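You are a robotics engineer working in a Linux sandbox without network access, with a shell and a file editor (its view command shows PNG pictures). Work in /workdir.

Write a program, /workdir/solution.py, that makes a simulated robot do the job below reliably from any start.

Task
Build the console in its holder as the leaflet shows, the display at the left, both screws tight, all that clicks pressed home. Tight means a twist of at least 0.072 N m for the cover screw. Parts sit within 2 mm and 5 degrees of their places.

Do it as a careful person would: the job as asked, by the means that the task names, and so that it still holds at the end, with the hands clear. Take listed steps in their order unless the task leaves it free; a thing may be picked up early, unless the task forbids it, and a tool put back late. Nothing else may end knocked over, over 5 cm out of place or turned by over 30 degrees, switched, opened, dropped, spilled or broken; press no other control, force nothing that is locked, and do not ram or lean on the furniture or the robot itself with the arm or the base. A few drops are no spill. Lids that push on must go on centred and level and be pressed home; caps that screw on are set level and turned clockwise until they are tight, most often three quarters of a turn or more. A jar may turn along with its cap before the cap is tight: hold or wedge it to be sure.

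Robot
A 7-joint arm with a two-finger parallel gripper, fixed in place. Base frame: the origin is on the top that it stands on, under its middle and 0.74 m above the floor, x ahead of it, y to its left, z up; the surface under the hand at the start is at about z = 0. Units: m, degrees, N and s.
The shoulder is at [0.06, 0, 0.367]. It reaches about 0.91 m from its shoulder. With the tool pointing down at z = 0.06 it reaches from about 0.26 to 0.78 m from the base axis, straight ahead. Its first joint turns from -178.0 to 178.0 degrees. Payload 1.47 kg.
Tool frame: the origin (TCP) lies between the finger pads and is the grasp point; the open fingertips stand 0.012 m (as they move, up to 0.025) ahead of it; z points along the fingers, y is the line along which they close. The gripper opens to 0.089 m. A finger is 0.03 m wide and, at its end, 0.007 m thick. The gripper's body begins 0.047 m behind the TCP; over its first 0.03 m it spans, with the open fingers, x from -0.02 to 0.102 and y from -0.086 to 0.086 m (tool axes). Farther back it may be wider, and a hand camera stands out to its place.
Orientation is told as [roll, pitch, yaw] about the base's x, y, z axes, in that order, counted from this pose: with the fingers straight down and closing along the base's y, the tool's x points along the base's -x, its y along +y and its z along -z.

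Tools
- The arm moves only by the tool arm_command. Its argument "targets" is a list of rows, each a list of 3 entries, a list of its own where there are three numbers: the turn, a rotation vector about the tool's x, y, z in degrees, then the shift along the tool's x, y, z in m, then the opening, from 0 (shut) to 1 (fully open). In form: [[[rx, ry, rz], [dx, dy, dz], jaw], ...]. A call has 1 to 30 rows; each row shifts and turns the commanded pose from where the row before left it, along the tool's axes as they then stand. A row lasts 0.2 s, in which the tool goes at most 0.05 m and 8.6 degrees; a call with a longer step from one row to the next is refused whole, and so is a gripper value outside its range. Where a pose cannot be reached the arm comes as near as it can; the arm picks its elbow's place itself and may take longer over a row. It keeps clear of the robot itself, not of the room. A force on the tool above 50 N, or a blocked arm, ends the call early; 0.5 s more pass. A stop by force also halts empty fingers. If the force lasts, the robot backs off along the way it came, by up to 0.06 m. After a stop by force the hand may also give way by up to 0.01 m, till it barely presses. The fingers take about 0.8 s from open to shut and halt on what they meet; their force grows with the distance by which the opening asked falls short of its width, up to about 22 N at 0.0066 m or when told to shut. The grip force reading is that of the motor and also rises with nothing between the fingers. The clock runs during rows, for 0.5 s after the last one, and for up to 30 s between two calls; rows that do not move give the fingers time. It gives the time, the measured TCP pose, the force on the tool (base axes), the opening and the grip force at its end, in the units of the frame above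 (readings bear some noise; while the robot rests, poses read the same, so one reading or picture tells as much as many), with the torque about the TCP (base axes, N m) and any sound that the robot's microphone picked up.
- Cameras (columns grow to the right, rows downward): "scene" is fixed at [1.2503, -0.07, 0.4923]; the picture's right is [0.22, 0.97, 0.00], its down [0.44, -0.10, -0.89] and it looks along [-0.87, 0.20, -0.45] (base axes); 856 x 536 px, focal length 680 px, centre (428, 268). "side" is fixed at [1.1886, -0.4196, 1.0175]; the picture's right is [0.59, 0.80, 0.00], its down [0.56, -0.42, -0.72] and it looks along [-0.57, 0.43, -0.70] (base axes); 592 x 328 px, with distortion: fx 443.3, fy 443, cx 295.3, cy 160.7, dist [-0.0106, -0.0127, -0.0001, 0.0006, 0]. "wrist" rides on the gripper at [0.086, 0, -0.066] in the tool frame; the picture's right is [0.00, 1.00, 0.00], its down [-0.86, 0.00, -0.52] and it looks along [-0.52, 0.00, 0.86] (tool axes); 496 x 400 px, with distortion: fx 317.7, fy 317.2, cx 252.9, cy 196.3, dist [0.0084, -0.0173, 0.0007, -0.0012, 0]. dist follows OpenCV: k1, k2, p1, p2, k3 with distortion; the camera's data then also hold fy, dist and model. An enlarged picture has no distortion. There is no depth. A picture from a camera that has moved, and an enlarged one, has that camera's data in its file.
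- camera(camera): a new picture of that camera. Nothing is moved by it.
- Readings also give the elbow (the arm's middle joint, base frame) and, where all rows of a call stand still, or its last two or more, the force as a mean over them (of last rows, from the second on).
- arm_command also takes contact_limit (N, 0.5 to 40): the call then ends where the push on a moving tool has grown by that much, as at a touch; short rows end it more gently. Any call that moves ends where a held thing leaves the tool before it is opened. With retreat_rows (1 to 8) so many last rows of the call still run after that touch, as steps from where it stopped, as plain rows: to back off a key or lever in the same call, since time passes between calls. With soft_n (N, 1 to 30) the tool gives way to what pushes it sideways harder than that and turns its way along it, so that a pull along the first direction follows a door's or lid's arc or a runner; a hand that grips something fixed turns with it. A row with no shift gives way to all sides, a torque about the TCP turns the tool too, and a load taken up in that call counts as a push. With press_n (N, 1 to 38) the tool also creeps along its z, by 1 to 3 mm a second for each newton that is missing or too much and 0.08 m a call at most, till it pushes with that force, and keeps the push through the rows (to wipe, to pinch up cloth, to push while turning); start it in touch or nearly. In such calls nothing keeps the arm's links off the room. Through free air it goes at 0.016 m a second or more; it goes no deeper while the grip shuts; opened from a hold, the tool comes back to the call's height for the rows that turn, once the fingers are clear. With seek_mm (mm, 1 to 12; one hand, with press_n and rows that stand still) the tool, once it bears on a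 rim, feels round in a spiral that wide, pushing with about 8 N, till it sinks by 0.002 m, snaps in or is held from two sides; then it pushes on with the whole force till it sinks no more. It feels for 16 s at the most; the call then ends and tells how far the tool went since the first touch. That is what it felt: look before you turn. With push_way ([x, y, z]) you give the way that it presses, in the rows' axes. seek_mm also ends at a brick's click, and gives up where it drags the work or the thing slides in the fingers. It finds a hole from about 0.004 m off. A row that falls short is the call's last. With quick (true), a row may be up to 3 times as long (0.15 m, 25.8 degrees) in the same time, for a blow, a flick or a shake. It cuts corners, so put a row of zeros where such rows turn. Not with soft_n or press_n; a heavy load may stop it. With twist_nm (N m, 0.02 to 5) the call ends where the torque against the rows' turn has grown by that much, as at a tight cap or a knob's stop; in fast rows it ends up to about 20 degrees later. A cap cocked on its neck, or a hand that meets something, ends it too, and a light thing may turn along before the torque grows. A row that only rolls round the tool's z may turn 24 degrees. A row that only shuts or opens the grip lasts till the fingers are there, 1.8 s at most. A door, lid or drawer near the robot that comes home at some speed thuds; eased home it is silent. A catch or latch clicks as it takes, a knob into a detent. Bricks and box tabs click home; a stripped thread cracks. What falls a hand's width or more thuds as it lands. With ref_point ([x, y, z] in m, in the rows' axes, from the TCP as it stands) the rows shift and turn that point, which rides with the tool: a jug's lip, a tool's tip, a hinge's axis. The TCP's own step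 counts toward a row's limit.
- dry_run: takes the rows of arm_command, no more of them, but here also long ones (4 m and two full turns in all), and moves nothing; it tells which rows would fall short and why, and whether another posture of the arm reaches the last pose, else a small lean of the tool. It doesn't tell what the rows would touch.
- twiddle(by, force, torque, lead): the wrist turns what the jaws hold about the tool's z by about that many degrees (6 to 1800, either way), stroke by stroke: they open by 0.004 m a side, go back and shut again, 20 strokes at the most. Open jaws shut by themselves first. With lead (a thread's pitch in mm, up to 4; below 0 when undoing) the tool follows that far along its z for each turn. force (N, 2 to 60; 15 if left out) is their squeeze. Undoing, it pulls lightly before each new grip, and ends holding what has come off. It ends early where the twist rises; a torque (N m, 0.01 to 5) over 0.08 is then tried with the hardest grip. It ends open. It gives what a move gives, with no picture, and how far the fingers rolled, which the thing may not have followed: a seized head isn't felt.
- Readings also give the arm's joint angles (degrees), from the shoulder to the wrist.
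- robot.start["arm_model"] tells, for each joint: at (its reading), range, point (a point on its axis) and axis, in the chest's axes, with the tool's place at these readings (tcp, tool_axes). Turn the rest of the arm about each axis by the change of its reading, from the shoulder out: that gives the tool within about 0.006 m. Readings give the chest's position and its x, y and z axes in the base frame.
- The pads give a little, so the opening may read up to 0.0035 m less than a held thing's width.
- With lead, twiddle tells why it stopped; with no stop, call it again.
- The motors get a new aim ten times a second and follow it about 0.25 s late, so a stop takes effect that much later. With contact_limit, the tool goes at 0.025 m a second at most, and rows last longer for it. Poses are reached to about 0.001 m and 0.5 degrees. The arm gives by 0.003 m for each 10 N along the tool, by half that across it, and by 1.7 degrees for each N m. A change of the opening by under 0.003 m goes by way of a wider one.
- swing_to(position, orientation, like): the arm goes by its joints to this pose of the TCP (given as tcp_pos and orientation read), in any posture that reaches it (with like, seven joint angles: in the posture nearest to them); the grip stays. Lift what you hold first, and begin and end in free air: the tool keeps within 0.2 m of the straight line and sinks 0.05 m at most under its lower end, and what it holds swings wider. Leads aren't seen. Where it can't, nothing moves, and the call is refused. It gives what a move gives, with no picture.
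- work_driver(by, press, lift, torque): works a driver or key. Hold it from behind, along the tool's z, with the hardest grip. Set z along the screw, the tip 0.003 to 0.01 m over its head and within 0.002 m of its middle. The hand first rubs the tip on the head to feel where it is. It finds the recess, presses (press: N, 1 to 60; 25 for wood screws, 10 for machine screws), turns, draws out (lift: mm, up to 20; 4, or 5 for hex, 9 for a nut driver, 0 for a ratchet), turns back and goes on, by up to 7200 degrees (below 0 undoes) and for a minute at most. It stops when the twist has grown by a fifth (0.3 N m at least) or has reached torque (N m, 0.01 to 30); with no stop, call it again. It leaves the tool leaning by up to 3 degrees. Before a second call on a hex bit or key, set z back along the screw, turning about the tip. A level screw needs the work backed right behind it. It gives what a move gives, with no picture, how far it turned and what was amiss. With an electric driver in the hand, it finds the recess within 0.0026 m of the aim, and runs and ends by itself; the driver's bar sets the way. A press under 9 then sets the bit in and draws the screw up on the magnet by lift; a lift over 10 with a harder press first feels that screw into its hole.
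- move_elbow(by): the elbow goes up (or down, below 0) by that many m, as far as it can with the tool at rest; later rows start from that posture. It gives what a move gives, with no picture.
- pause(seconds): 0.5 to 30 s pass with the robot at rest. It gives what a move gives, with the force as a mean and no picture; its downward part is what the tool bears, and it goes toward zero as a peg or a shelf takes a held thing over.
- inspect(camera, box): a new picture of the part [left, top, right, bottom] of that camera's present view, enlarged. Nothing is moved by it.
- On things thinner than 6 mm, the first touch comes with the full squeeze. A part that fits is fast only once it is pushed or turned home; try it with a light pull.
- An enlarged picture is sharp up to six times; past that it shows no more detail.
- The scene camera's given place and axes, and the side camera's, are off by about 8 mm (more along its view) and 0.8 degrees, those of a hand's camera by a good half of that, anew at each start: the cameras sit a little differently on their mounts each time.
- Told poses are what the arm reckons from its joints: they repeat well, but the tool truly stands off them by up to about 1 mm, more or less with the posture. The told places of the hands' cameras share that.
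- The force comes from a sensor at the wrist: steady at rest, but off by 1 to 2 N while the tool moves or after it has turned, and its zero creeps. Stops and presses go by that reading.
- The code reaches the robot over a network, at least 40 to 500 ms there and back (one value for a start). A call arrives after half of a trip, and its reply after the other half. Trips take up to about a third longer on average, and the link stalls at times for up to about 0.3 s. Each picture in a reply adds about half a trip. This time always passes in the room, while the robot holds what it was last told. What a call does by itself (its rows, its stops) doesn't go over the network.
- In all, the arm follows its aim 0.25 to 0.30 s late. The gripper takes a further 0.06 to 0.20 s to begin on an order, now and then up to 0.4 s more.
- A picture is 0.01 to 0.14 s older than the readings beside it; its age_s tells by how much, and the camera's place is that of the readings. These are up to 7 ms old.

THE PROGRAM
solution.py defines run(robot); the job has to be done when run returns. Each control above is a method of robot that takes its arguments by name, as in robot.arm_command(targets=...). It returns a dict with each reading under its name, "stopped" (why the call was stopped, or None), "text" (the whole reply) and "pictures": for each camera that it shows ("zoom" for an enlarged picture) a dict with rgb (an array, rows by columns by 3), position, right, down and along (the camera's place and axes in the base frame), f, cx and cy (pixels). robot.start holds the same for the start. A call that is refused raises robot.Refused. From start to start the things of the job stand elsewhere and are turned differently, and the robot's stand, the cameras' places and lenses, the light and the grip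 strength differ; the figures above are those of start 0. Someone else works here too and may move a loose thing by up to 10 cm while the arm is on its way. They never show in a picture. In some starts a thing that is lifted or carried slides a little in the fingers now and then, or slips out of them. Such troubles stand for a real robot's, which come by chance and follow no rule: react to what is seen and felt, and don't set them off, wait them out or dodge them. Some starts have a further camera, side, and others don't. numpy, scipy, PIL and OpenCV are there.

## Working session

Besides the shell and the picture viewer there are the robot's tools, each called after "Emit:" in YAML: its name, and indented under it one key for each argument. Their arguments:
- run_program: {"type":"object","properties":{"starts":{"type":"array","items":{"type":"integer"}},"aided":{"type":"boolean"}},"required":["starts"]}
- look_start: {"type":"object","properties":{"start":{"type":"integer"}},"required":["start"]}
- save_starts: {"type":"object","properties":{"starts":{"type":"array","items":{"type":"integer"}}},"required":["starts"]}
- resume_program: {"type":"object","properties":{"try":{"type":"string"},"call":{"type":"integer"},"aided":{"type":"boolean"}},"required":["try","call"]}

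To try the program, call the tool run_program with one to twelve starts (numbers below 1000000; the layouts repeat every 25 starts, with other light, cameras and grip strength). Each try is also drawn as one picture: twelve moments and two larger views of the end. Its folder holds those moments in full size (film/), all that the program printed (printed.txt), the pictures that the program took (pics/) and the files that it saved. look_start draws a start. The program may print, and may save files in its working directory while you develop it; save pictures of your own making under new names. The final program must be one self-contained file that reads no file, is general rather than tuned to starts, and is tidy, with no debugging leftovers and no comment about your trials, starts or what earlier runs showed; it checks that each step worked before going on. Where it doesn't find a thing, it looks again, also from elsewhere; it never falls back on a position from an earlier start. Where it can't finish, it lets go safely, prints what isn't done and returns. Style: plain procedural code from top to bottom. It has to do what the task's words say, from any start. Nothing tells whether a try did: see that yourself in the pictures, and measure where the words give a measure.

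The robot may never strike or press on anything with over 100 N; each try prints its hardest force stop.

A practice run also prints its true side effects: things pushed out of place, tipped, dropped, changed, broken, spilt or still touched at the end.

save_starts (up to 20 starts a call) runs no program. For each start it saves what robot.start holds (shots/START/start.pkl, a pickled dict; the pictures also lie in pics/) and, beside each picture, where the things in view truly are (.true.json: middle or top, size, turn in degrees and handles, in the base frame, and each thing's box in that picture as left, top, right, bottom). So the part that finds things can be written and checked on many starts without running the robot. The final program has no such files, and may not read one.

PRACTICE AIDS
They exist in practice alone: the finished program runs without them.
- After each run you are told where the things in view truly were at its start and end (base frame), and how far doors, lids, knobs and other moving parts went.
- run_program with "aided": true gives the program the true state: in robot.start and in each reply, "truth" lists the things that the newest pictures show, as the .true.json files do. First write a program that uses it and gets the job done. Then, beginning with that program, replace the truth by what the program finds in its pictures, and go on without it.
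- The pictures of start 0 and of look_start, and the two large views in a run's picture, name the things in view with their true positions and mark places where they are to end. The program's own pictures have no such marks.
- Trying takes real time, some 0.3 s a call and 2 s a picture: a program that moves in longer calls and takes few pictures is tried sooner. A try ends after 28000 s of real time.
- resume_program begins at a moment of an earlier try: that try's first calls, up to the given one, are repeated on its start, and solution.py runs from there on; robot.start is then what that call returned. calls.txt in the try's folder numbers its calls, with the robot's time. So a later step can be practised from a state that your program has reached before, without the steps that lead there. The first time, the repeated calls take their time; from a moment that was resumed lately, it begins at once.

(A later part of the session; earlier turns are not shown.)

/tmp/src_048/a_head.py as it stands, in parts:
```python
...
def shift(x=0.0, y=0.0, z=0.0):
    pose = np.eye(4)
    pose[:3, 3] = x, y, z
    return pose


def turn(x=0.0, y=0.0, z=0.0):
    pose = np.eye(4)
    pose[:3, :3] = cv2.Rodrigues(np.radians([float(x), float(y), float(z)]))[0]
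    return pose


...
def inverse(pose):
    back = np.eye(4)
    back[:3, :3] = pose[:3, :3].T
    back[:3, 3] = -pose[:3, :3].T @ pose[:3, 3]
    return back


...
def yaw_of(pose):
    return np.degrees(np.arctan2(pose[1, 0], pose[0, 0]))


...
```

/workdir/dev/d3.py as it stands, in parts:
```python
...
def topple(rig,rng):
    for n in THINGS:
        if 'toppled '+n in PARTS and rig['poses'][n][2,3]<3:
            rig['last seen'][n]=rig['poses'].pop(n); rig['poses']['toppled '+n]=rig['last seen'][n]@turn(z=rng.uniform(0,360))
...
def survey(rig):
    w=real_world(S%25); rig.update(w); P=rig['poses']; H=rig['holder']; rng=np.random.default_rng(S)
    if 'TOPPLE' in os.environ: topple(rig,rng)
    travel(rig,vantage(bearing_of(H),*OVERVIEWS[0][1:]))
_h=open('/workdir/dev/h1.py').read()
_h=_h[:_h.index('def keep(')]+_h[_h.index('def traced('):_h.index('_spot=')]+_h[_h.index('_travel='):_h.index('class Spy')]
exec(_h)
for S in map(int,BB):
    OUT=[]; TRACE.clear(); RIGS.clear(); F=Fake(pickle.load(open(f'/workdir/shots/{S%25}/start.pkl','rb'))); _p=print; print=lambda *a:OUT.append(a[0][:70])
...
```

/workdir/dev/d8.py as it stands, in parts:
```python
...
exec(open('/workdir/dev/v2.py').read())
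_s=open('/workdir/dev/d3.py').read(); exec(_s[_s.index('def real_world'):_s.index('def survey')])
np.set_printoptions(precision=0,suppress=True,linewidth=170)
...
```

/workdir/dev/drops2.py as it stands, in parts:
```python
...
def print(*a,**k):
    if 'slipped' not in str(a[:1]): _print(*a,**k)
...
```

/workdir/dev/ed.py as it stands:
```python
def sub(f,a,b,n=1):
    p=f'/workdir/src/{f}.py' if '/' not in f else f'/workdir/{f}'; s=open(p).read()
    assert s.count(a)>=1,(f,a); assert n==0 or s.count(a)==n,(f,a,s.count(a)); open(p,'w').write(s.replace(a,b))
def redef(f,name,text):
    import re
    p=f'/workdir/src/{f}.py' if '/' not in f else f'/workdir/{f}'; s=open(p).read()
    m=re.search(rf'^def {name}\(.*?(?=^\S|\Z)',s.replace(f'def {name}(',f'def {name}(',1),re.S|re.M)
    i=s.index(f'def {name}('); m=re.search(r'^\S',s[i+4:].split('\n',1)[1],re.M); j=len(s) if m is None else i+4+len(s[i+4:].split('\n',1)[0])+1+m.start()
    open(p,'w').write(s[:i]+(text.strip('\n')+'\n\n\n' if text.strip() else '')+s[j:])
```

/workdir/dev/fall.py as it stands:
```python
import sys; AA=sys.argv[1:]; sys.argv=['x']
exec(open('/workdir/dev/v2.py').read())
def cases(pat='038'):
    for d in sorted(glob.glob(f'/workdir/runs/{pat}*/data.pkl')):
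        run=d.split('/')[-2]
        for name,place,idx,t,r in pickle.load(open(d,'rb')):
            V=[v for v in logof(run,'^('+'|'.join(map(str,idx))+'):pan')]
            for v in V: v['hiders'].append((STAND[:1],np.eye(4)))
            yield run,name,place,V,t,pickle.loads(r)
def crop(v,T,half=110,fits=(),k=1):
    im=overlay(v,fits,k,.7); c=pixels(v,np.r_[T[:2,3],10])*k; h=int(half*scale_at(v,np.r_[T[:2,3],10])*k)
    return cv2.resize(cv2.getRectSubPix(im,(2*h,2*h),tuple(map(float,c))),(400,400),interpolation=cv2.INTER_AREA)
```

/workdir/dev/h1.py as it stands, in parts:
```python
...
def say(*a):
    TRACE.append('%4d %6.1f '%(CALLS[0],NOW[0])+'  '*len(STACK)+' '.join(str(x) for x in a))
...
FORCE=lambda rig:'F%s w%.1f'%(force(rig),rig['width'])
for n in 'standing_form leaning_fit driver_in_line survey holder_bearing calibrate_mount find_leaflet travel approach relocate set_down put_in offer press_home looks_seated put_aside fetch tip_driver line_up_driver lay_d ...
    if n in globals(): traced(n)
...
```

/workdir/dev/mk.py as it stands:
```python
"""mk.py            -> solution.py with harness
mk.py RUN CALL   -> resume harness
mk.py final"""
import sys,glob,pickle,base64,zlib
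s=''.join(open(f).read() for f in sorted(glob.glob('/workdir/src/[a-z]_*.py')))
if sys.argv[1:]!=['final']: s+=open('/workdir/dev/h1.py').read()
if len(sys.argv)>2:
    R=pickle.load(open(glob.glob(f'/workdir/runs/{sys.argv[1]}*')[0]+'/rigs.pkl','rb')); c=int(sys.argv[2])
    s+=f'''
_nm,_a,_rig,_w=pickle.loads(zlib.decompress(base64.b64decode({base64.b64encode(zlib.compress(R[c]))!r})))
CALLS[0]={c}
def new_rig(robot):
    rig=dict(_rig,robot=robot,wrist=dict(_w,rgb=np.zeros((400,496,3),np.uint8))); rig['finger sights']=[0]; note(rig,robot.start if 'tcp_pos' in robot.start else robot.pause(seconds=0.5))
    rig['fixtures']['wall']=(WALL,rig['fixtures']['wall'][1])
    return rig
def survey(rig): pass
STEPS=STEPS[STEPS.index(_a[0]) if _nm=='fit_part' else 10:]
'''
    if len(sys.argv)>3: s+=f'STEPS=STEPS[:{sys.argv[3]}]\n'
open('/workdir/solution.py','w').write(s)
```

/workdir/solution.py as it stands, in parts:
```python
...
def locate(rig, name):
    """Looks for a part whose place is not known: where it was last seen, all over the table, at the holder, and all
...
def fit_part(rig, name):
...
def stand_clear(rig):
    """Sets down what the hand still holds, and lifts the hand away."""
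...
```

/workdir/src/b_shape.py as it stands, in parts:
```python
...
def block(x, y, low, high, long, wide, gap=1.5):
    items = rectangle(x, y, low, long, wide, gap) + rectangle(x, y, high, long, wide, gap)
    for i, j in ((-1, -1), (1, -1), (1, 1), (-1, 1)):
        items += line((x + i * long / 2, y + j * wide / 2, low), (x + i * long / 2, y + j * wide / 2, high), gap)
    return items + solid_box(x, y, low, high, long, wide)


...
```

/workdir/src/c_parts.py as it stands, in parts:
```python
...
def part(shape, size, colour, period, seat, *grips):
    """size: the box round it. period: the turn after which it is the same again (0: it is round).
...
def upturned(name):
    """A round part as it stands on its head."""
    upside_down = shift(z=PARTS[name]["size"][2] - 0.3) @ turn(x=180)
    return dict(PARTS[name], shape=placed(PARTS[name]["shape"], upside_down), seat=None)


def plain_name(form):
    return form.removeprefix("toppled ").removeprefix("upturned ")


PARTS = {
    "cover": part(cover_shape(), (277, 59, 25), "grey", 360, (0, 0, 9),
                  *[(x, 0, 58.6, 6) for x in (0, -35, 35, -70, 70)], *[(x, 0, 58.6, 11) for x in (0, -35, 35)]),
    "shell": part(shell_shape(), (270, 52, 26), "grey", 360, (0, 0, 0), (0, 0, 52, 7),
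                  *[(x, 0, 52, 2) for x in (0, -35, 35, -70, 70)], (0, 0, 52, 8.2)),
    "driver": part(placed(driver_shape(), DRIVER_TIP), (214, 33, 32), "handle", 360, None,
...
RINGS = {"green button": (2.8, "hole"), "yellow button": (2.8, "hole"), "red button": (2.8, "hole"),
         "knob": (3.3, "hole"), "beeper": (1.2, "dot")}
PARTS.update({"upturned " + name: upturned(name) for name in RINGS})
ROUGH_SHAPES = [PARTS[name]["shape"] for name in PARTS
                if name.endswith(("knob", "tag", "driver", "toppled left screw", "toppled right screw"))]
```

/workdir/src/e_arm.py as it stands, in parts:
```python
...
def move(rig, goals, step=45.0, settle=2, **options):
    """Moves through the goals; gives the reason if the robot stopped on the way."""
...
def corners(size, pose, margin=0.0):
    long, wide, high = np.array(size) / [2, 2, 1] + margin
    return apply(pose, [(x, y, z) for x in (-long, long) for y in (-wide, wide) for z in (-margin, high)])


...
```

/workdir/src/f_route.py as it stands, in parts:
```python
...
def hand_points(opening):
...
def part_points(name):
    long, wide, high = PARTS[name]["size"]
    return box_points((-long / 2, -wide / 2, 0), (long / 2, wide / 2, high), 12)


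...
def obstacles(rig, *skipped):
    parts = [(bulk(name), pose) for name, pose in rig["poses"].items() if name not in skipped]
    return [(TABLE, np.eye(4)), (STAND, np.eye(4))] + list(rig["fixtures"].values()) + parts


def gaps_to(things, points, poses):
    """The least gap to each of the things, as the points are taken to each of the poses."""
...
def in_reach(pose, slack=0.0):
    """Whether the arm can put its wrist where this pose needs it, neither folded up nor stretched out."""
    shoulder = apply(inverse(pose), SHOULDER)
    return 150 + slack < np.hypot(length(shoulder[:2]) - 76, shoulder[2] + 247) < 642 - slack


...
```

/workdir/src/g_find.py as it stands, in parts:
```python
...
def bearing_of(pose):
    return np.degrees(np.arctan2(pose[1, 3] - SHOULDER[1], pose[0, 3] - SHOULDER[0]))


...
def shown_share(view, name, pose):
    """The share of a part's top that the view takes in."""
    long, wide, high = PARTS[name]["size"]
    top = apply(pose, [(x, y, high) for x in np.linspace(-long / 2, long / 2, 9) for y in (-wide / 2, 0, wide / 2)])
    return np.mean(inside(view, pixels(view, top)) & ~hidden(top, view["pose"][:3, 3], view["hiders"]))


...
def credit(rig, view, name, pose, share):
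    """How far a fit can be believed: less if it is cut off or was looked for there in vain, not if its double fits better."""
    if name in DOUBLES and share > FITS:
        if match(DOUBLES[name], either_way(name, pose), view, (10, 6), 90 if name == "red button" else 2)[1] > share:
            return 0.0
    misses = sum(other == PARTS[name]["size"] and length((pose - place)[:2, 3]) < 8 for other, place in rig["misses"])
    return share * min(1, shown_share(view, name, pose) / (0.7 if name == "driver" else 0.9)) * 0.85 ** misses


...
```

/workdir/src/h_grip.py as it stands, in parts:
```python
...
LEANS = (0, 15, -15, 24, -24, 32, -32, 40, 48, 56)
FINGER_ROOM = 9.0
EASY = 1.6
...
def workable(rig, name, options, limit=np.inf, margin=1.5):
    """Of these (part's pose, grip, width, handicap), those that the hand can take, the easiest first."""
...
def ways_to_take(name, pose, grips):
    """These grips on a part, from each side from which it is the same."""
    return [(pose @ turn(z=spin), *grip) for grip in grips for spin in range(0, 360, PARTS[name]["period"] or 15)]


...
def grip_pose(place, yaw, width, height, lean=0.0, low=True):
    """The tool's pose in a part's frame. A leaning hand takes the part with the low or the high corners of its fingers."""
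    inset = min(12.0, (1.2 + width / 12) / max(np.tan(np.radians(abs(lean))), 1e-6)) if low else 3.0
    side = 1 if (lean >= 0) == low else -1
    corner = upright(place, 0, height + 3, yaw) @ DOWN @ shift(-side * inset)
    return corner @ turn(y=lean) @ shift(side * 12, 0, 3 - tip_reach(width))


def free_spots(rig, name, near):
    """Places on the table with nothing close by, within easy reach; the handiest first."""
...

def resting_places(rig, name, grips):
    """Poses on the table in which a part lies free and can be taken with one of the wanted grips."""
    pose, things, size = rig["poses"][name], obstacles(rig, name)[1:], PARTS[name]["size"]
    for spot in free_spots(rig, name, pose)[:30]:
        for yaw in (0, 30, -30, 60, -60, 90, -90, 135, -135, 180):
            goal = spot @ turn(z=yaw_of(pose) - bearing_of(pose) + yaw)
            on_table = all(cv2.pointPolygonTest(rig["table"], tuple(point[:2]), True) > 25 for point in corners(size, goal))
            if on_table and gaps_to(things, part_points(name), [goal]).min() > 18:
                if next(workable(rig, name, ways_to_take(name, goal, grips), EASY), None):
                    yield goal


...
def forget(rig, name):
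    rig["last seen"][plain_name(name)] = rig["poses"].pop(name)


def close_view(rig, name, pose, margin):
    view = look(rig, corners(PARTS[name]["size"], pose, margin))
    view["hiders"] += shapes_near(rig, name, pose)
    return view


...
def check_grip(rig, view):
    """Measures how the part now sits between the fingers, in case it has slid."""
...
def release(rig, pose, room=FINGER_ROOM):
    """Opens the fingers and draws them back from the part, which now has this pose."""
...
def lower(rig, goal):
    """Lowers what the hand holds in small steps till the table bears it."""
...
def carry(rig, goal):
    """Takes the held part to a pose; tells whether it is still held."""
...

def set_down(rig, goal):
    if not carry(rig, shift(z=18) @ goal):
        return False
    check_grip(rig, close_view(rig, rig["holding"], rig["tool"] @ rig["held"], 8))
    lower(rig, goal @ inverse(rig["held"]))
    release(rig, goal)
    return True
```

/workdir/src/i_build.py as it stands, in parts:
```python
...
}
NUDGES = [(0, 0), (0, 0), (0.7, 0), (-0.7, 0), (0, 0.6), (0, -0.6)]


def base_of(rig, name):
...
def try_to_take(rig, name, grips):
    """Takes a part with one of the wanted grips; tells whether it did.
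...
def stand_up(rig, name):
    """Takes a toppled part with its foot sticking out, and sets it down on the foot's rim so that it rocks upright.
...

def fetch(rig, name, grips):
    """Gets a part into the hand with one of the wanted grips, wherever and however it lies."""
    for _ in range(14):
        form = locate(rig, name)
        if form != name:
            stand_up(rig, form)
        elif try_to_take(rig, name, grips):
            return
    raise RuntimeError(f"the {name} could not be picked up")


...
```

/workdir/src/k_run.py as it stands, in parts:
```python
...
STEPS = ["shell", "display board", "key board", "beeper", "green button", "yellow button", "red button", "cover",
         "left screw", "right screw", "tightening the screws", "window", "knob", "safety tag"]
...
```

View /workdir/view/m1.jpg

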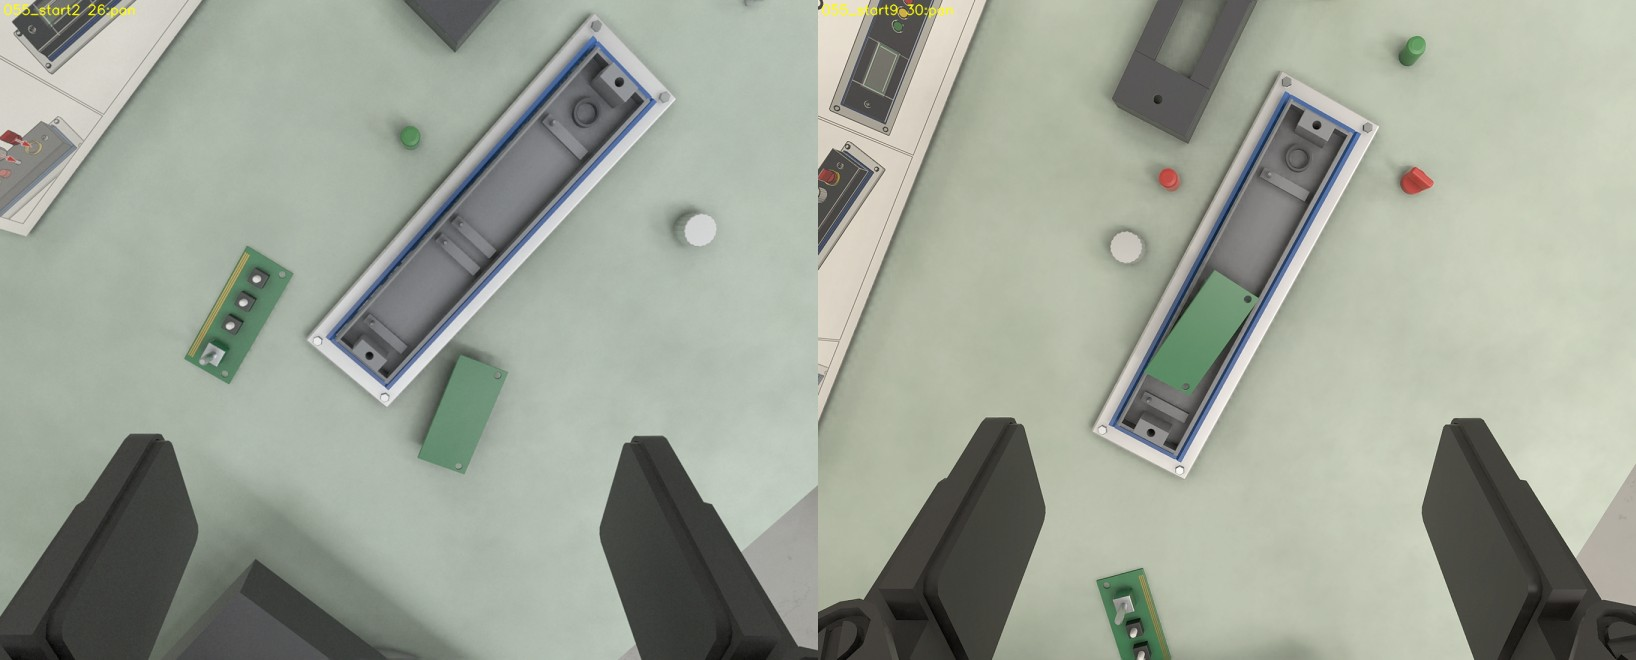

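```bash
cd /workdir && cat > /tmp/e.py <<'EOF'
exec(open('/workdir/dev/ed.py').read())
sub('c_parts','''PARTS.update({"upturned " + name: upturned(name) for name in RINGS})
''','''PARTS.update({"upturned " + name: upturned(name) for name in RINGS})
FACE_DOWN = {
    "upturned shell": part(block(0, 0, 13.8, 25.5, 270, 52) + block(-124, 0, 0, 14, 12, 24) + block(124, 0, 0, 14, 12, 24),
                           (270, 52, 25.5), "grey", 180, None, *[(x, 0, 52, 16) for x in (0, -35, 35, -70, 70)]),
    "upturned display board": part(block(0, 0, 15, 16.6, 90, 40) + block(0, 0, 0, 15, 59.8, 23.8),
                                   (90, 40, 16.6), "green", 180, None, (0, 0, 40, 10), (0, 0, 40, 12.5)),
}
PARTS.update(FACE_DOWN)
''')
sub('g_find','''    """How far a fit can be believed: less if it is cut off or was looked for there in vain, not if its double fits better."""
''','''    """How far a fit can be believed: less if it is cut off, was looked for there in vain or is only a blank back's outline,
    and not at all if its double fits better.
    """
''')
sub('g_find','''    return share * min(1, shown_share(view, name, pose) / (0.7 if name == "driver" else 0.9)) * 0.85 ** misses''',
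'''    shown = min(1, shown_share(view, name, pose) / (0.7 if name == "driver" else 0.9))
    return share * shown * 0.85 ** (misses + (name in FACE_DOWN))''')
redef('h_grip','resting_places','''def free_places(rig, name):
    """Poses on the table in which a part lies free."""
    pose, things, size = rig["poses"][name], obstacles(rig, name)[1:], PARTS[name]["size"]
    for spot in free_spots(rig, name, pose)[:30]:
        for yaw in (0, 30, -30, 60, -60, 90, -90, 135, -135, 180):
            goal = spot @ turn(z=yaw_of(pose) - bearing_of(pose) + yaw)
            on_table = all(cv2.pointPolygonTest(rig["table"], tuple(point[:2]), True) > 25 for point in corners(size, goal))
            if on_table and gaps_to(things, part_points(name), [goal]).min() > 18:
                yield goal


def resting_places(rig, name, grips):
    """Poses on the table in which a part lies free and can be taken with one of the wanted grips."""
    return (goal for goal in free_places(rig, name) if next(workable(rig, name, ways_to_take(name, goal, grips), EASY), None))
''')
sub('h_grip','''def set_down(rig, goal):
    if not carry(rig, shift(z=18) @ goal):
        return False
    check_grip(rig, close_view(rig, rig["holding"], rig["tool"] @ rig["held"], 8))
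    lower(rig, goal @ inverse(rig["held"]))
    release(rig, goal)
    return True
''','''def set_down(rig, goal, onward=()):
    """Sets the held part on the table at this pose, takes the hand through any onward poses, and lets go."""
    if not carry(rig, shift(z=18) @ goal):
        return False
    check_grip(rig, close_view(rig, rig["holding"], rig["tool"] @ rig["held"], 8))
    lower(rig, goal @ inverse(rig["held"]))
    if onward:
        move(rig, onward, step=8.0)
    release(rig, goal)
    return True
''')
sub('i_build','''def fetch(rig''','''def laying_way(name, place, grip):
    """For a face-down part held by its end: its pose standing on the other end a little past upright, and the poses
    of the hand that lay it down from there onto this place while it swivels between the fingers.
    """
    long, _, high = PARTS[name]["size"]
    hinge, flat = shift(long / 2 - 13, 0, (high + 15) / 2), 180 - np.degrees(15 / (long - 13))
    angles = np.linspace(PAST_UPRIGHT, flat, 14)
    poses = [place @ shift(long / 2) @ turn(y=-angle) @ shift(long / 2, 0, -high) for angle in angles]
    swivelled = angles - np.interp(angles, (PAST_UPRIGHT + 20, flat), (PAST_UPRIGHT, LEANS[-1]))
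    return poses[0], [pose @ hinge @ turn(y=angle) @ inverse(hinge) @ grip for pose, angle in zip(poses, swivelled)]


def turn_over(rig, name):
    """Turns a long part that lies face down over, end over end."""
    long, wide, _ = PARTS[name]["size"]
    grip, points = grip_pose(long / 2 - 21, 0, wide, 2, LEANS[-1]), hand_points(wide + FINGER_ROOM)
    for place in free_places(rig, name):
        goal, way = laying_way(name, place, grip)
        if gaps_to(obstacles(rig, name)[1:], points, way).min() > 5 and all(in_reach(pose, 5) for pose in way):
            if next(workable(rig, name, [(goal, grip, wide, 0)], EASY), None):
                if try_to_take(rig, name, [(grip, wide, 0)]) and set_down(rig, goal, way[1:]):
                    rig["poses"][name] = place
                    forget(rig, name)
                return
    raise RuntimeError(f"the table has no room to turn the {plain_name(name)} over")


def fetch(rig''')
sub('i_build','''        if form != name:
            stand_up(rig, form)
''','''        if form in FACE_DOWN:
            turn_over(rig, form)
        elif form != name:
            stand_up(rig, form)
''')
sub('i_build','''(0, -0.6)]
''','''(0, -0.6)]
PAST_UPRIGHT = 106.0
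''')
EOF
python /tmp/e.py
python - <<'EOF'
s=open('/workdir/dev/d3.py').read()
s=s.replace("    if 'TOPPLE' in os.environ: topple(rig,rng)\n","""    if 'TOPPLE' in os.environ: topple(rig,rng)
    if 'FLIP' in os.environ:
        del STEPS[2:]
        for f in FACE_DOWN: n=plain_name(f); rig['last seen'][n]=P[f]=P.pop(n)
""").replace("for S in map(int,BB):","if 'FLIP' in os.environ: del STEPS[2:]\nfor S in map(int,BB):")
open('/workdir/dev/d3.py','w').write(s)
s=open('/workdir/dev/h1.py').read()
s=s.replace("'standing_form leaning_fit","'turn_over standing_form leaning_fit")
open('/workdir/dev/h1.py','w').write(s)
EOF
export OMP_NUM_THREADS=1 OPENBLAS_NUM_THREADS=1; (FLIP=1 timeout 250 python dev/d3.py 0 1 2 3 4 5 6 7 8 9 10 11 12 > /tmp/m1.txt 2>&1 &); FLIP=1 timeout 250 python dev/d3.py 13 14 15 16 17 18 19 20 21 22 23 24; sleep 5; cat /tmp/m1.txt; cat dev/d5.py
```

```text
13 85 0 ['lost shell', 'lost display board', 'The console is built.'] 
14 79 0 ['lost shell', 'lost display board', 'The console is built.'] 
15 75 0 ['lost shell', 'lost display board', 'The console is built.'] 
16 96 0 ['lost shell', 'lost display board', 'The console is built.'] 
17 86 0 ['lost shell', 'lost display board', 'The console is built.'] 
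18 85 0 ['lost shell', 'lost display board', 'The console is built.'] 
19 90 0 ['lost shell', 'lost display board', 'The console is built.'] 
20 79 0 ['lost shell', 'lost display board', 'The console is built.'] 
21 79 0 ['lost shell', 'lost display board', 'The console is built.'] 
22 79 0 ['lost shell', 'lost display board', 'The console is built.'] 
23 60 0 ['lost shell', 'Stopped because the hand has no room to move the upturned display boar'] 
24 75 0 ['lost shell', 'lost display board', 'The console is built.'] 
0 53 0 ['lost shell', 'Stopped because the hand has no room to move the upturned display boar'] 
1 88 1 ['STOP turn_over/set_down/travel', 'STOP turn_over/set_down/travel', 'STOP turn_over/set_down/travel'] ['The console is built.']
2 75 0 ['lost shell', 'lost display board', 'The console is built.'] 
3 111 0 ['lost shell', 'lost display board', 'The console is built.'] 
4 83 0 ['lost shell', 'lost display board', 'The console is built.'] 
5 89 0 ['lost shell', 'lost display board', 'The console is built.'] 
6 92 0 ['lost shell', 'lost display board', 'The console is built.'] 
7 79 0 ['lost shell', 'lost display board', 'The console is built.'] 
8 89 0 ['lost shell', 'lost display board', 'The console is built.'] 
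9 85 0 ['lost shell', 'lost display board', 'The console is built.'] 
10 83 0 ['lost shell', 'lost display board', 'The console is built.'] 
"""look_near again on the logged pictures"""
exec(open('/workdir/dev/fall.py').read())
if AA[2:]: exec(open(AA[2]).read())
ims=[];lab=[]; _ff=fit_fallen; OUT=[]
def fit_fallen(rig,V,n,l):
    r=_ff(rig,V,n,l); OUT.append('%.2f'%r[1]); return r
S=lambda f,P:'%s <%.0f %.0f %.0f y%.0f t%.0f>'%(f[:9],*P[:3,3],yaw_of(P),tilt_of(P)) if f else 'None'
for d in sorted(glob.glob(f'/workdir/runs/{AA[0]}*')):
    run=d.split('/')[-1]; R=pickle.load(open(d+'/rigs.pkl','rb')); R={(pickle.loads(v)[1] or ['driver'])[0]:v for k,v in R.items() if k>0 and pickle.loads(v)[0]!='tighten'}
    L=[v for v in pickle.load(open(d+'/log.pkl','rb')) if 'near' in v]; seen=set()
    for a,b in zip(L[::2],L[1::2]):
        name,last=a['near']
        if name in seen or not re.search(AA[1],name): continue
        seen.add(name); V=[]
        for l in(a,b):
            rgb=cv2.imdecode(l['png'],1); V.append(dict(l,rgb=rgb,light=rgb.astype(np.float32),hiders=[(finger_solids(l['width']),l['tool']),(STAND[:1],np.eye(4))]))
        r=pickle.loads(R.get(name) or R['window'])[2]; r['first seen']={}; r['last seen'][name]=last; r['poses'].pop(name,None); Q=list(V); view_from=lambda *a:[Q.pop(0)]
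        r['fixtures']['wall']=(WALL,r['fixtures']['wall'][1]); OUT.clear()
        r["poses"].pop("toppled "+name,None); look_near(r,name,last,0); f=known_form(r,name); P=r['poses'].get(f); old=a['fits'][0] if a['fits'] else (None,None)
        if OUT:
            print(run[9:],name,OUT,S(f,P),'| was',S(*old) if S(*old)!=S(f,P) else 'same',flush=True)
            ims.append(crop(V[0],P if f else last,(20 if f else 90)+PARTS[name]['size'][0]*.5,[(PARTS[f]['shape'],P)] if f else [],3)); lab.append(run[9:]+' '+str(f or 'no '+name))
if not AA[2:]: save(ims,7,.56,labels=lab)
```

```bash
cd /workdir && export OMP_NUM_THREADS=1 OPENBLAS_NUM_THREADS=1; grep -n -B6 -A3 "travel failed" runs/fake_1/trace.txt | cut -c1-200 | head -20; sed -i 's/^        if OUT:/        if 1:/' dev/d5.py; echo "" > /tmp/none.py; (timeout 400 python dev/d5.py 055 "shell|display" /tmp/none.py > /tmp/r1.txt 2>&1 &) ; timeout 400 python dev/d5.py "0[45][0189]_" "shell|display" /tmp/none.py 2>&1 | tail -40; cat /tmp/r1.txt
```

```text
11-   0    0.0           close_fit upturned shell <111.7 298.4 -0.0 y101.2 t0.0> ( ) -> (<111.7 298.4 -0.0 y101.2 t0.0> 0.9)
12-   0    0.0           standing_form  upturned shell <111.7 298.4 -0.0 y101.2 t0.0> ( ) -> upturned shell
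13-   0    0.0         approach -> <111.7 298.4 -0.0 y101.2 t0.0>
14-   0    0.0       take -> True F[0 0 0] w52.0
15-   0    0.0       set_down  <33.9 227.2 136.8 y60.0 t74.0> (<75.7 299.7 245.0 y60.0 t50.0> <86.9 319.1 235.5 y60.0 t50.0> <97.6 337.7 223.9 y60.0 t50.0> <107.7 355.1 210.5 y60.0 t48.3> <116.9 371.1
16-   0    0.0         travel  <64.1 279.5 270.3 y60.0 t50.0> -> False
17:   0    0.0         !travel failed 0 [96.5, 77.1, -10.4, 41.2, -0.1, 117.3, 167.5] <76.0 478.5 90.9 y-78.8 t56.0>
18-   0    0.0         travel  <64.1 279.5 270.3 y60.0 t50.0> -> True
19-   0    0.0         check_grip   -> None [ 49.7   0.  120.5  -0.  124.   -0. ]
20-   0    0.0         lower  <64.1 279.5 252.3 y60.0 t50.0> -> None F[0 0 0] w52.0
11 shell [] shell <714 -250 0 y-178 t0> | was same
11 display board ['0.91', '0.73'] display b <549 -51 14 y180 t1> | was same
13 shell ['0.93', '0.47'] shell <504 -202 13 y162 t0> | was same
13 display board ['0.94', '0.71'] display b <549 -199 13 y180 t1> | was same
2 shell [] shell <199 434 -0 y5 t0> | was same
2 display board [] display b <356 53 -0 y-168 t0> | was same
3 shell [] shell <435 62 -0 y-177 t0> | was same
3 display board ['0.82', '0.65'] display b <425 -72 12 y-45 t0> | was display b <425 -71 13 y-45 t2>
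6 shell [] shell <496 114 -0 y-49 t0> | was same
6 display board ['0.75', '0.61'] display b <426 -73 13 y-45 t2> | was same
9 shell [] shell <492 80 -0 y-46 t0> | was same
9 display board [] display b <324 -151 -0 y100 t0> | was same
102 display board ['0.87', '0.00'] display b <352 251 14 y0 t0> | was display b <352 251 15 y0 t1>
111 display board [] display b <694 -51 -0 y-85 t0> | was same
119 display board [] display b <217 171 -0 y-179 t0> | was same
123 shell [] shell <656 -317 -0 y172 t0> | was same
127 shell [] shell <251 407 -0 y3 t0> | was same
127 display board [] display b <303 72 -0 y-171 t0> | was same
160 shell ['0.00', '0.00'] shell <488 181 -0 y-9 t0> | was same
11 shell ['0.92', '0.00'] shell <488 3 7 y179 t17> | was same
11 display board ['0.00', '0.60'] display b <600 19 -0 y180 t0> | was same
13 shell ['0.83', '0.00'] shell <510 -196 12 y-163 t0> | was same
14 shell ['0.88', '0.00'] shell <503 -102 8 y-179 t18> | was same
2 shell ['0.94', '0.79'] shell <408 264 13 y7 t0> | was same
2 display board [] upturned  <303 163 -0 y21 t0> | was None
3 display board ['0.86', '0.00'] display b <451 -110 17 y-44 t12> | was same
4 display board ['0.95', '0.00'] display b <538 -94 2 y130 t11> | was same
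```

```bash
cd /workdir && cat > dev/flips2.py <<'EOF'

# ---- practice: flat parts are laid on their faces on purpose
def _run(robot):
    rig=new_rig(robot); survey(rig)
    for n,place,wide,hinge,pz in (('shell',114,52,(120,0,8),25.5),('display board',12,24,(20,0,11),1.6)):
        try:
            long=PARTS[n]['size'][0]; grip=grip_pose(place,0,wide,2 if n=='shell' else 3,56); pts=hand_points(wide+9)
            for _ in range(5):
                if n not in rig['poses']: break
                for pl in free_places(rig,n):
                    A=np.linspace(106,165 if n=='shell' else 128,12); P=[pl@shift(long/2)@turn(y=-a)@shift(long/2,0,-pz) for a in A]
                    W=[p@shift(*hinge)@turn(y=s)@inverse(shift(*hinge))@grip for p,s in zip(P,A-np.interp(A,(126,170),(106,56)))]
                    if gaps_to(obstacles(rig,n)[1:],pts,W).min()>5 and all(in_reach(p,5) for p in W) and next(workable(rig,n,[(P[0],grip,wide,0)],EASY),None):
                        PARTS[n]['period']=360; G=[(grip,wide,0),(turn(z=180)@grip,wide,0)]
                        if try_to_take(rig,n,G):
                            R=turn(z=180*(inverse(rig['held'])[0,3]<0))
                            if set_down(rig,P[0]@R,W[1:]): rig['poses'][n]=pl; forget(rig,n)
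                        break
            say('FLIPPED',n); c=CALLS[0]; print(n,'->',locate(rig,n),end=' ')
            fit_part(rig,n); print('ok',c,CALLS[0])
        except (RuntimeError,robot.Refused) as e:
            print('FAIL',e); stand_clear(rig)
EOF
python dev/mk.py && cat dev/flips2.py >> solution.py && python -c "import ast;ast.parse(open('solution.py').read())"; cat /tmp/r1.txt | tail -4
```

```text
3 display board ['0.86', '0.00'] display b <451 -110 17 y-44 t12> | was same
4 display board ['0.95', '0.00'] display b <538 -94 2 y130 t11> | was same
6 shell ['0.90', '0.52'] shell <436 -92 13 y-47 t0> | was same
6 display board ['0.87', '0.69'] display b <423 -73 16 y-47 t5> | was same
```

Emit:
run_program:
  starts: [2,6,13,15]

```text
start 2: the program ran to its end; ended at 431 s after 309 calls; force stops 0; side effects: none; picture: runs/057_start2/film.png
truly, at the start (base frame, m): console shell middle [0.198, 0.435, 0.013], turned 5.0 degrees; display board middle [0.352, 0.054, 0.008], turned -173.0 degrees; key board middle [0.243, 0.342, 0.017], turned -170.0 degrees; console cover middle [0.633, 0.373, 0.013], turned -1.0 degrees; green button middle [0.429, 0.33, 0.011], turned -152.0 degrees; yellow button middle [0.639, 0.279, 0.011], turned 26.0 degrees; red button middle [0.716, 0.219, 0.011], turned -97.0 degrees; cover screw middle [0.748, 0.285, 0.017], turned 0.0 degrees; cover screw middle [0.653, 0.217, 0.009], turned -17.0 degrees; beeper middle [0.313, 0.171, 0.008], turned 121.0 degrees; display window middle [-0.006, 0.281, 0.005], turned 55.0 degrees; speed knob middle [0.521, 0.132, 0.008], turned -89.0 degrees; safety tag middle [0.712, 0.171, 0.012], turned -43.0 degrees; console leaflet middle [0.398, 0.592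, 0.133], turned 0.0 degrees; cross screwdriver middle [0.708, 0.452, 0.015], turned -179.0 degrees
truly, at the end (base frame, m): console shell middle [0.42, 0.25, 0.021], turned 0.0 degrees; display board middle [0.352, 0.25, 0.023], turned 0.0 degrees; key board middle [0.243, 0.342, 0.017], turned -170.0 degrees; console cover middle [0.633, 0.373, 0.013], turned -1.0 degrees; green button middle [0.429, 0.33, 0.011], turned -152.0 degrees; yellow button middle [0.639, 0.279, 0.011], turned 26.0 degrees; red button middle [0.716, 0.219, 0.011], turned -97.0 degrees; cover screw middle [0.748, 0.285, 0.017], turned 0.0 degrees; cover screw middle [0.653, 0.217, 0.009], turned -17.0 degrees; beeper middle [0.313, 0.171, 0.008], turned 121.0 degrees; display window middle [-0.006, 0.281, 0.005], turned 55.0 degrees; speed knob middle [0.521, 0.132, 0.008], turned -89.0 degrees; safety tag middle [0.712, 0.171, 0.012], turned -43.0 degrees; console leaflet middle [0.394, 0.606, 0.133], turned -4.0 degrees
shell -> upturned shell ok 84 191
The display board slipped out of the hand.
display board -> upturned display board ok 205 309
calls 309 time 431 cpu 82 odd 4

start 6: the program ran to its end; ended at 387 s after 341 calls; force stops 0; side effects: none; picture: runs/057_start6/film.png
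truly, at the start (base frame, m): console shell middle [0.496, 0.113, 0.013], turned -49.0 degrees; display board middle [0.374, 0.086, 0.008], turned -148.0 degrees; key board middle [0.316, -0.144, 0.017], turned 52.0 degrees; console cover middle [0.664, -0.171, 0.013], turned -46.0 degrees; green button middle [0.52, -0.01, 0.011], turned 104.0 degrees; yellow button middle [0.625, -0.366, 0.011], turned 89.0 degrees; red button middle [0.641, -0.008, 0.011], turned 169.0 degrees; cover screw middle [0.591, -0.393, 0.009], turned -158.0 degrees; cover screw middle [0.465, -0.388, 0.009], turned -86.0 degrees; beeper middle [0.333, 0.194, 0.008], turned 140.0 degrees; display window middle [0.199, 0.029, 0.005], turned 5.0 degrees; speed knob middle [0.606, -0.271, 0.008], turned -59.0 degrees; safety tag middle [0.382, -0.184, 0.012], turned -33.0 degrees
truly, at the end (base frame, m): console shell middle [0.474, -0.121, 0.021], turned -45.0 degrees; display board middle [0.425, -0.072, 0.023], turned -45.0 degrees; key board middle [0.316, -0.144, 0.017], turned 52.0 degrees; console cover middle [0.664, -0.171, 0.013], turned -46.0 degrees; green button middle [0.52, -0.01, 0.011], turned 104.0 degrees; yellow button middle [0.625, -0.366, 0.011], turned 89.0 degrees; red button middle [0.641, -0.008, 0.011], turned 169.0 degrees; cover screw middle [0.591, -0.393, 0.009], turned -158.0 degrees; cover screw middle [0.465, -0.388, 0.009], turned -86.0 degrees; beeper middle [0.333, 0.194, 0.008], turned 140.0 degrees; display window middle [0.199, 0.029, 0.005], turned 5.0 degrees; speed knob middle [0.606, -0.271, 0.008], turned -59.0 degrees; safety tag middle [0.382, -0.184, 0.012], turned -33.0 degrees; cross screwdriver middle [0.741, -0.107, 0.015], turned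 136.0 degrees; console leaflet middle [0.813, 0.047, 0.133], turned -49.0 degrees
shell -> upturned shell ok 84 186
display board -> upturned display board ok 238 341
calls 341 time 387 cpu 52 odd 3

start 13: the program ran to its end; ended at 878 s after 584 calls; force stops 0; side effects: none; picture: runs/057_start13/film.png
truly, at the start (base frame, m): console shell middle [0.538, -0.077, 0.013], turned 153.0 degrees; display board middle [0.817, -0.049, 0.008], turned 164.0 degrees; key board middle [0.596, -0.349, 0.017], turned -127.0 degrees; console cover middle [0.321, -0.305, 0.013], turned 172.0 degrees; green button middle [0.161, -0.197, 0.011], turned 140.0 degrees; yellow button middle [0.216, -0.151, 0.011], turned -176.0 degrees; red button middle [0.294, -0.175, 0.011], turned -30.0 degrees; cover screw middle [0.26, -0.068, 0.009], turned -166.0 degrees; beeper middle [0.809, -0.166, 0.008], turned 48.0 degrees; display window middle [0.74, -0.355, 0.005], turned -37.0 degrees; speed knob middle [0.428, -0.396, 0.008], turned -100.0 degrees; safety tag middle [0.285, -0.104, 0.012], turned 60.0 degrees
truly, at the end (base frame, m): console shell middle [0.73, -0.104, 0.013], turned 170.0 degrees; display board middle [0.52, 0.097, 0.008], turned 176.0 degrees; key board middle [0.596, -0.349, 0.017], turned -127.0 degrees; console cover middle [0.321, -0.305, 0.013], turned 172.0 degrees; green button middle [0.161, -0.197, 0.011], turned 140.0 degrees; yellow button middle [0.216, -0.151, 0.011], turned -176.0 degrees; red button middle [0.294, -0.175, 0.011], turned -30.0 degrees; beeper middle [0.809, -0.167, 0.008], turned 47.0 degrees; display window middle [0.74, -0.355, 0.005], turned -37.0 degrees; speed knob middle [0.428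, -0.396, 0.008], turned -100.0 degrees; safety tag middle [0.285, -0.104, 0.012], turned 60.0 degrees
FAIL the arm found no way to carry the shell
display board -> display board FAIL the display board would not go into its seat
calls 584 time 878 cpu 84 odd 5

start 15: the program ran to its end; ended at 466 s after 319 calls; force stops 0; side effects: none; picture: runs/057_start15/film.png
truly, at the start (base frame, m): console shell middle [0.659, -0.23, 0.013], turned -177.0 degrees; display board middle [0.522, 0.088, 0.008], turned -68.0 degrees; key board middle [0.705, -0.129, 0.017], turned -178.0 degrees; console cover middle [0.28, -0.218, 0.013], turned 179.0 degrees; green button middle [0.253, -0.153, 0.011], turned 97.0 degrees; yellow button middle [0.349, -0.283, 0.011], turned -7.0 degrees; red button middle [0.504, -0.017, 0.011], turned -24.0 degrees; cover screw middle [0.152, -0.135, 0.017], turned 180.0 degrees; cover screw middle [0.118, -0.135, 0.017], turned 180.0 degrees; beeper middle [0.644, -0.3, 0.008], turned -107.0 degrees; display window middle [0.798, -0.331, 0.005], turned -82.0 degrees; speed knob middle [0.593, -0.157, 0.008], turned -96.0 degrees; safety tag middle [0.463, -0.008, 0.012], turned -171.0 degrees; cross screwdriver middle [0.216, -0.286, 0.015], turned 2.0 degrees; console leaflet middle [0.5, -0.457, 0.133], turned 179.0 degrees
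truly, at the end (base frame, m): console shell middle [0.481, -0.1, 0.021], turned -180.0 degrees; display board middle [0.549, -0.1, 0.023], turned 180.0 degrees; key board middle [0.705, -0.129, 0.017], turned -178.0 degrees; console cover middle [0.28, -0.218, 0.013], turned 179.0 degrees; green button middle [0.253, -0.153, 0.011], turned 97.0 degrees; yellow button middle [0.349, -0.283, 0.011], turned -7.0 degrees; red button middle [0.504, -0.017, 0.011], turned -24.0 degrees; cover screw middle [0.152, -0.135, 0.017], turned 180.0 degrees; cover screw middle [0.118, -0.135, 0.017], turned 180.0 degrees; beeper middle [0.644, -0.3, 0.008], turned -107.0 degrees; display window middle [0.798, -0.331, 0.005], turned -82.0 degrees; speed knob middle [0.593, -0.157, 0.008], turned -96.0 degrees; safety tag middle [0.463, -0.008, 0.012], turned -171.0 degrees; console leaflet middle [0.5, -0.457, 0.133], turned 179.0 degrees; cross screwdriver middle [0.216, -0.286, 0.015], turned 2.0 degrees
shell -> upturned shell ok 85 190
display board -> upturned display board ok 215 319
calls 319 time 465 cpu 96 odd 1
```

```bash
cd /workdir && for s in 2 6 13 15; do echo == $s; grep -n -B2 -A1 '!' runs/057_start$s/trace.txt | cut -c1-190 | head -24; done
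```

```text
== 2
50-  65   84.1 set_down  <181.2 408.4 136.8 y-7.8 t74.0> (<98.4 419.7 246.2 y172.2 t50.0> <76.2 422.8 238.0 y172.2 t50.0> <54.8 425.7 227.7 y172.2 t50.0> <34.5 428.5 216.0 y172.2 t48.3> <15.
51-  65   84.1   travel  <121.3 416.5 270.3 y172.1 t49.8>
52:  67   86.0     !REFUSED swing_to it found no way there; nothing moved
53-  70   96.5   travel -> True
--
143- 202  298.1 set_down  <499.3 -15.0 43.7 y-153.9 t74.0> (<532.4 1.2 60.1 y26.1 t50.0> <534.3 2.1 59.0 y26.1 t50.0> <536.1 3.0 57.9 y26.1 t50.0> <537.8 3.8 56.7 y26.1 t50.0> <539.6 4.7 55.
144- 202  298.1   travel  <531.7 0.4 79.1 y26.2 t49.9>
145: 204  300.1     !REFUSED swing_to it found no way there; nothing moved
146: 205  305.3     !STOP arm_command stopped in row 21: the held thing left the tool; the commanded pose is now the measured one
147- 205  305.3   travel -> False
148: 205  305.3   !travel failed -202 [14.8, 54.2, -11.3, 76.9, -3.7, 98.4, -50.7] <505.0 6.8 121.3 y68.5 t50.5>
149- 205  305.3 set_down -> False
== 6
50-  65   71.1 set_down  <532.5 76.7 136.8 y-69.3 t74.0> (<503.0 154.9 246.2 y110.7 t50.0> <495.1 175.9 238.0 y110.7 t50.0> <487.5 196.1 227.7 y110.7 t50.0> <480.3 215.2 216.0 y110.7 t48.3> 
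51-  65   71.1   travel  <511.0 133.7 270.2 y110.7 t50.0>
52:  68   74.2     !REFUSED swing_to it found no way there; nothing moved
53-  70   81.2   travel -> True
--
82- 119  132.4       set_down  <444.7 305.0 136.8 y-68.6 t74.0> (<475.2 227.2 245.0 y-68.6 t50.0> <483.4 206.3 235.5 y-68.6 t50.0> <491.3 186.3 223.9 y-68.6 t50.0> <498.6 167.6 210.5 y-68.6 
83- 119  132.4         travel  <466.9 247.7 269.9 y-68.3 t49.8>
84: 121  134.0           !REFUSED swing_to it found no way there; nothing moved
85- 123  141.1         travel -> True
--
192- 274  312.5       set_down  <458.9 179.6 47.8 y-83.7 t74.0> (<463.6 137.1 75.2 y-83.7 t50.0> <464.2 131.1 72.7 y-83.7 t50.0> <464.9 125.4 69.7 y-83.7 t50.0> <465.5 119.9 66.3 y-83.7 t50.
193- 274  312.5         travel  <462.7 142.3 94.9 y-83.4 t50.0>
194: 276  314.2           !REFUSED swing_to it found no way there; nothing moved
195- 278  321.4         travel -> True
== 13
42-  56   82.4   approach  shell <538.7 -76.4 -0.0 y153.1 t0.0> <127.7 0.0 26.2 y180.0 t56.0>
43-  56   82.4     travel  <391.5 -1.8 51.4 y-26.9 t56.0> <424.7 -18.7 26.2 y-26.9 t56.0>
44:  59   87.0       !REFUSED swing_to it found no way there; nothing moved
45-  63  100.7     travel -> True
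--
52-  70  110.3 set_down  <415.5 0.2 136.8 y-23.8 t74.0> (<491.9 -33.5 246.2 y-23.8 t50.0> <512.5 -42.5 238.0 y-23.8 t50.0> <532.2 -51.2 227.7 y-23.8 t50.0> <551.0 -59.5 216.0 y-23.8 t48.3> <
53-  70  110.3   travel  <471.0 -24.2 269.9 y-24.0 t50.0> -> False
54:  73  128.5   !travel failed -70 [110.6, 51.2, -104.5, 171.7, -25.9, -26.7, 76.2] <465.7 -21.6 256.5 y-27.0 t55.8>
55-  73  128.5   travel  <471.0 -24.2 269.9 y-24.0 t50.0> -> False
56:  73  128.5   !travel failed -73 [110.6, 51.2, -104.5, 171.7, -25.9, -26.7, 76.2] <465.7 -21.6 256.5 y-27.0 t55.8>
57-  73  128.5   travel  <471.0 -24.2 269.9 y-24.0 t50.0> -> False
58:  73  128.5   !travel failed -73 [110.6, 51.2, -104.5, 171.7, -25.9, -26.7, 76.2] <465.7 -21.6 256.5 y-27.0 t55.8>
59-  73  128.5 put_aside 
--
77-  96  197.1 look_near  display board <817.2 -49.3 -0.0 y163.8 t0.0> 0
78-  96  197.1   travel  <715.7 -42.7 294.0 y-3.7 t40.3> -> True
79:  99  203.2   !heard: thud
80- 109  203.2   panorama 15
== 15
141- 200  306.8 set_down  <533.4 66.4 43.7 y-66.5 t74.0> (<518.6 100.2 60.1 y113.5 t50.0> <517.8 102.1 59.0 y113.5 t50.0> <517.0 103.9 57.9 y113.5 t50.0> <516.2 105.7 56.7 y113.5 t50.0> <515
142- 200  306.8   travel  <518.7 99.3 78.9 y113.4 t49.9>
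143: 202  308.7     !REFUSED swing_to it found no way there; nothing moved
144- 204  316.4   travel -> True
```

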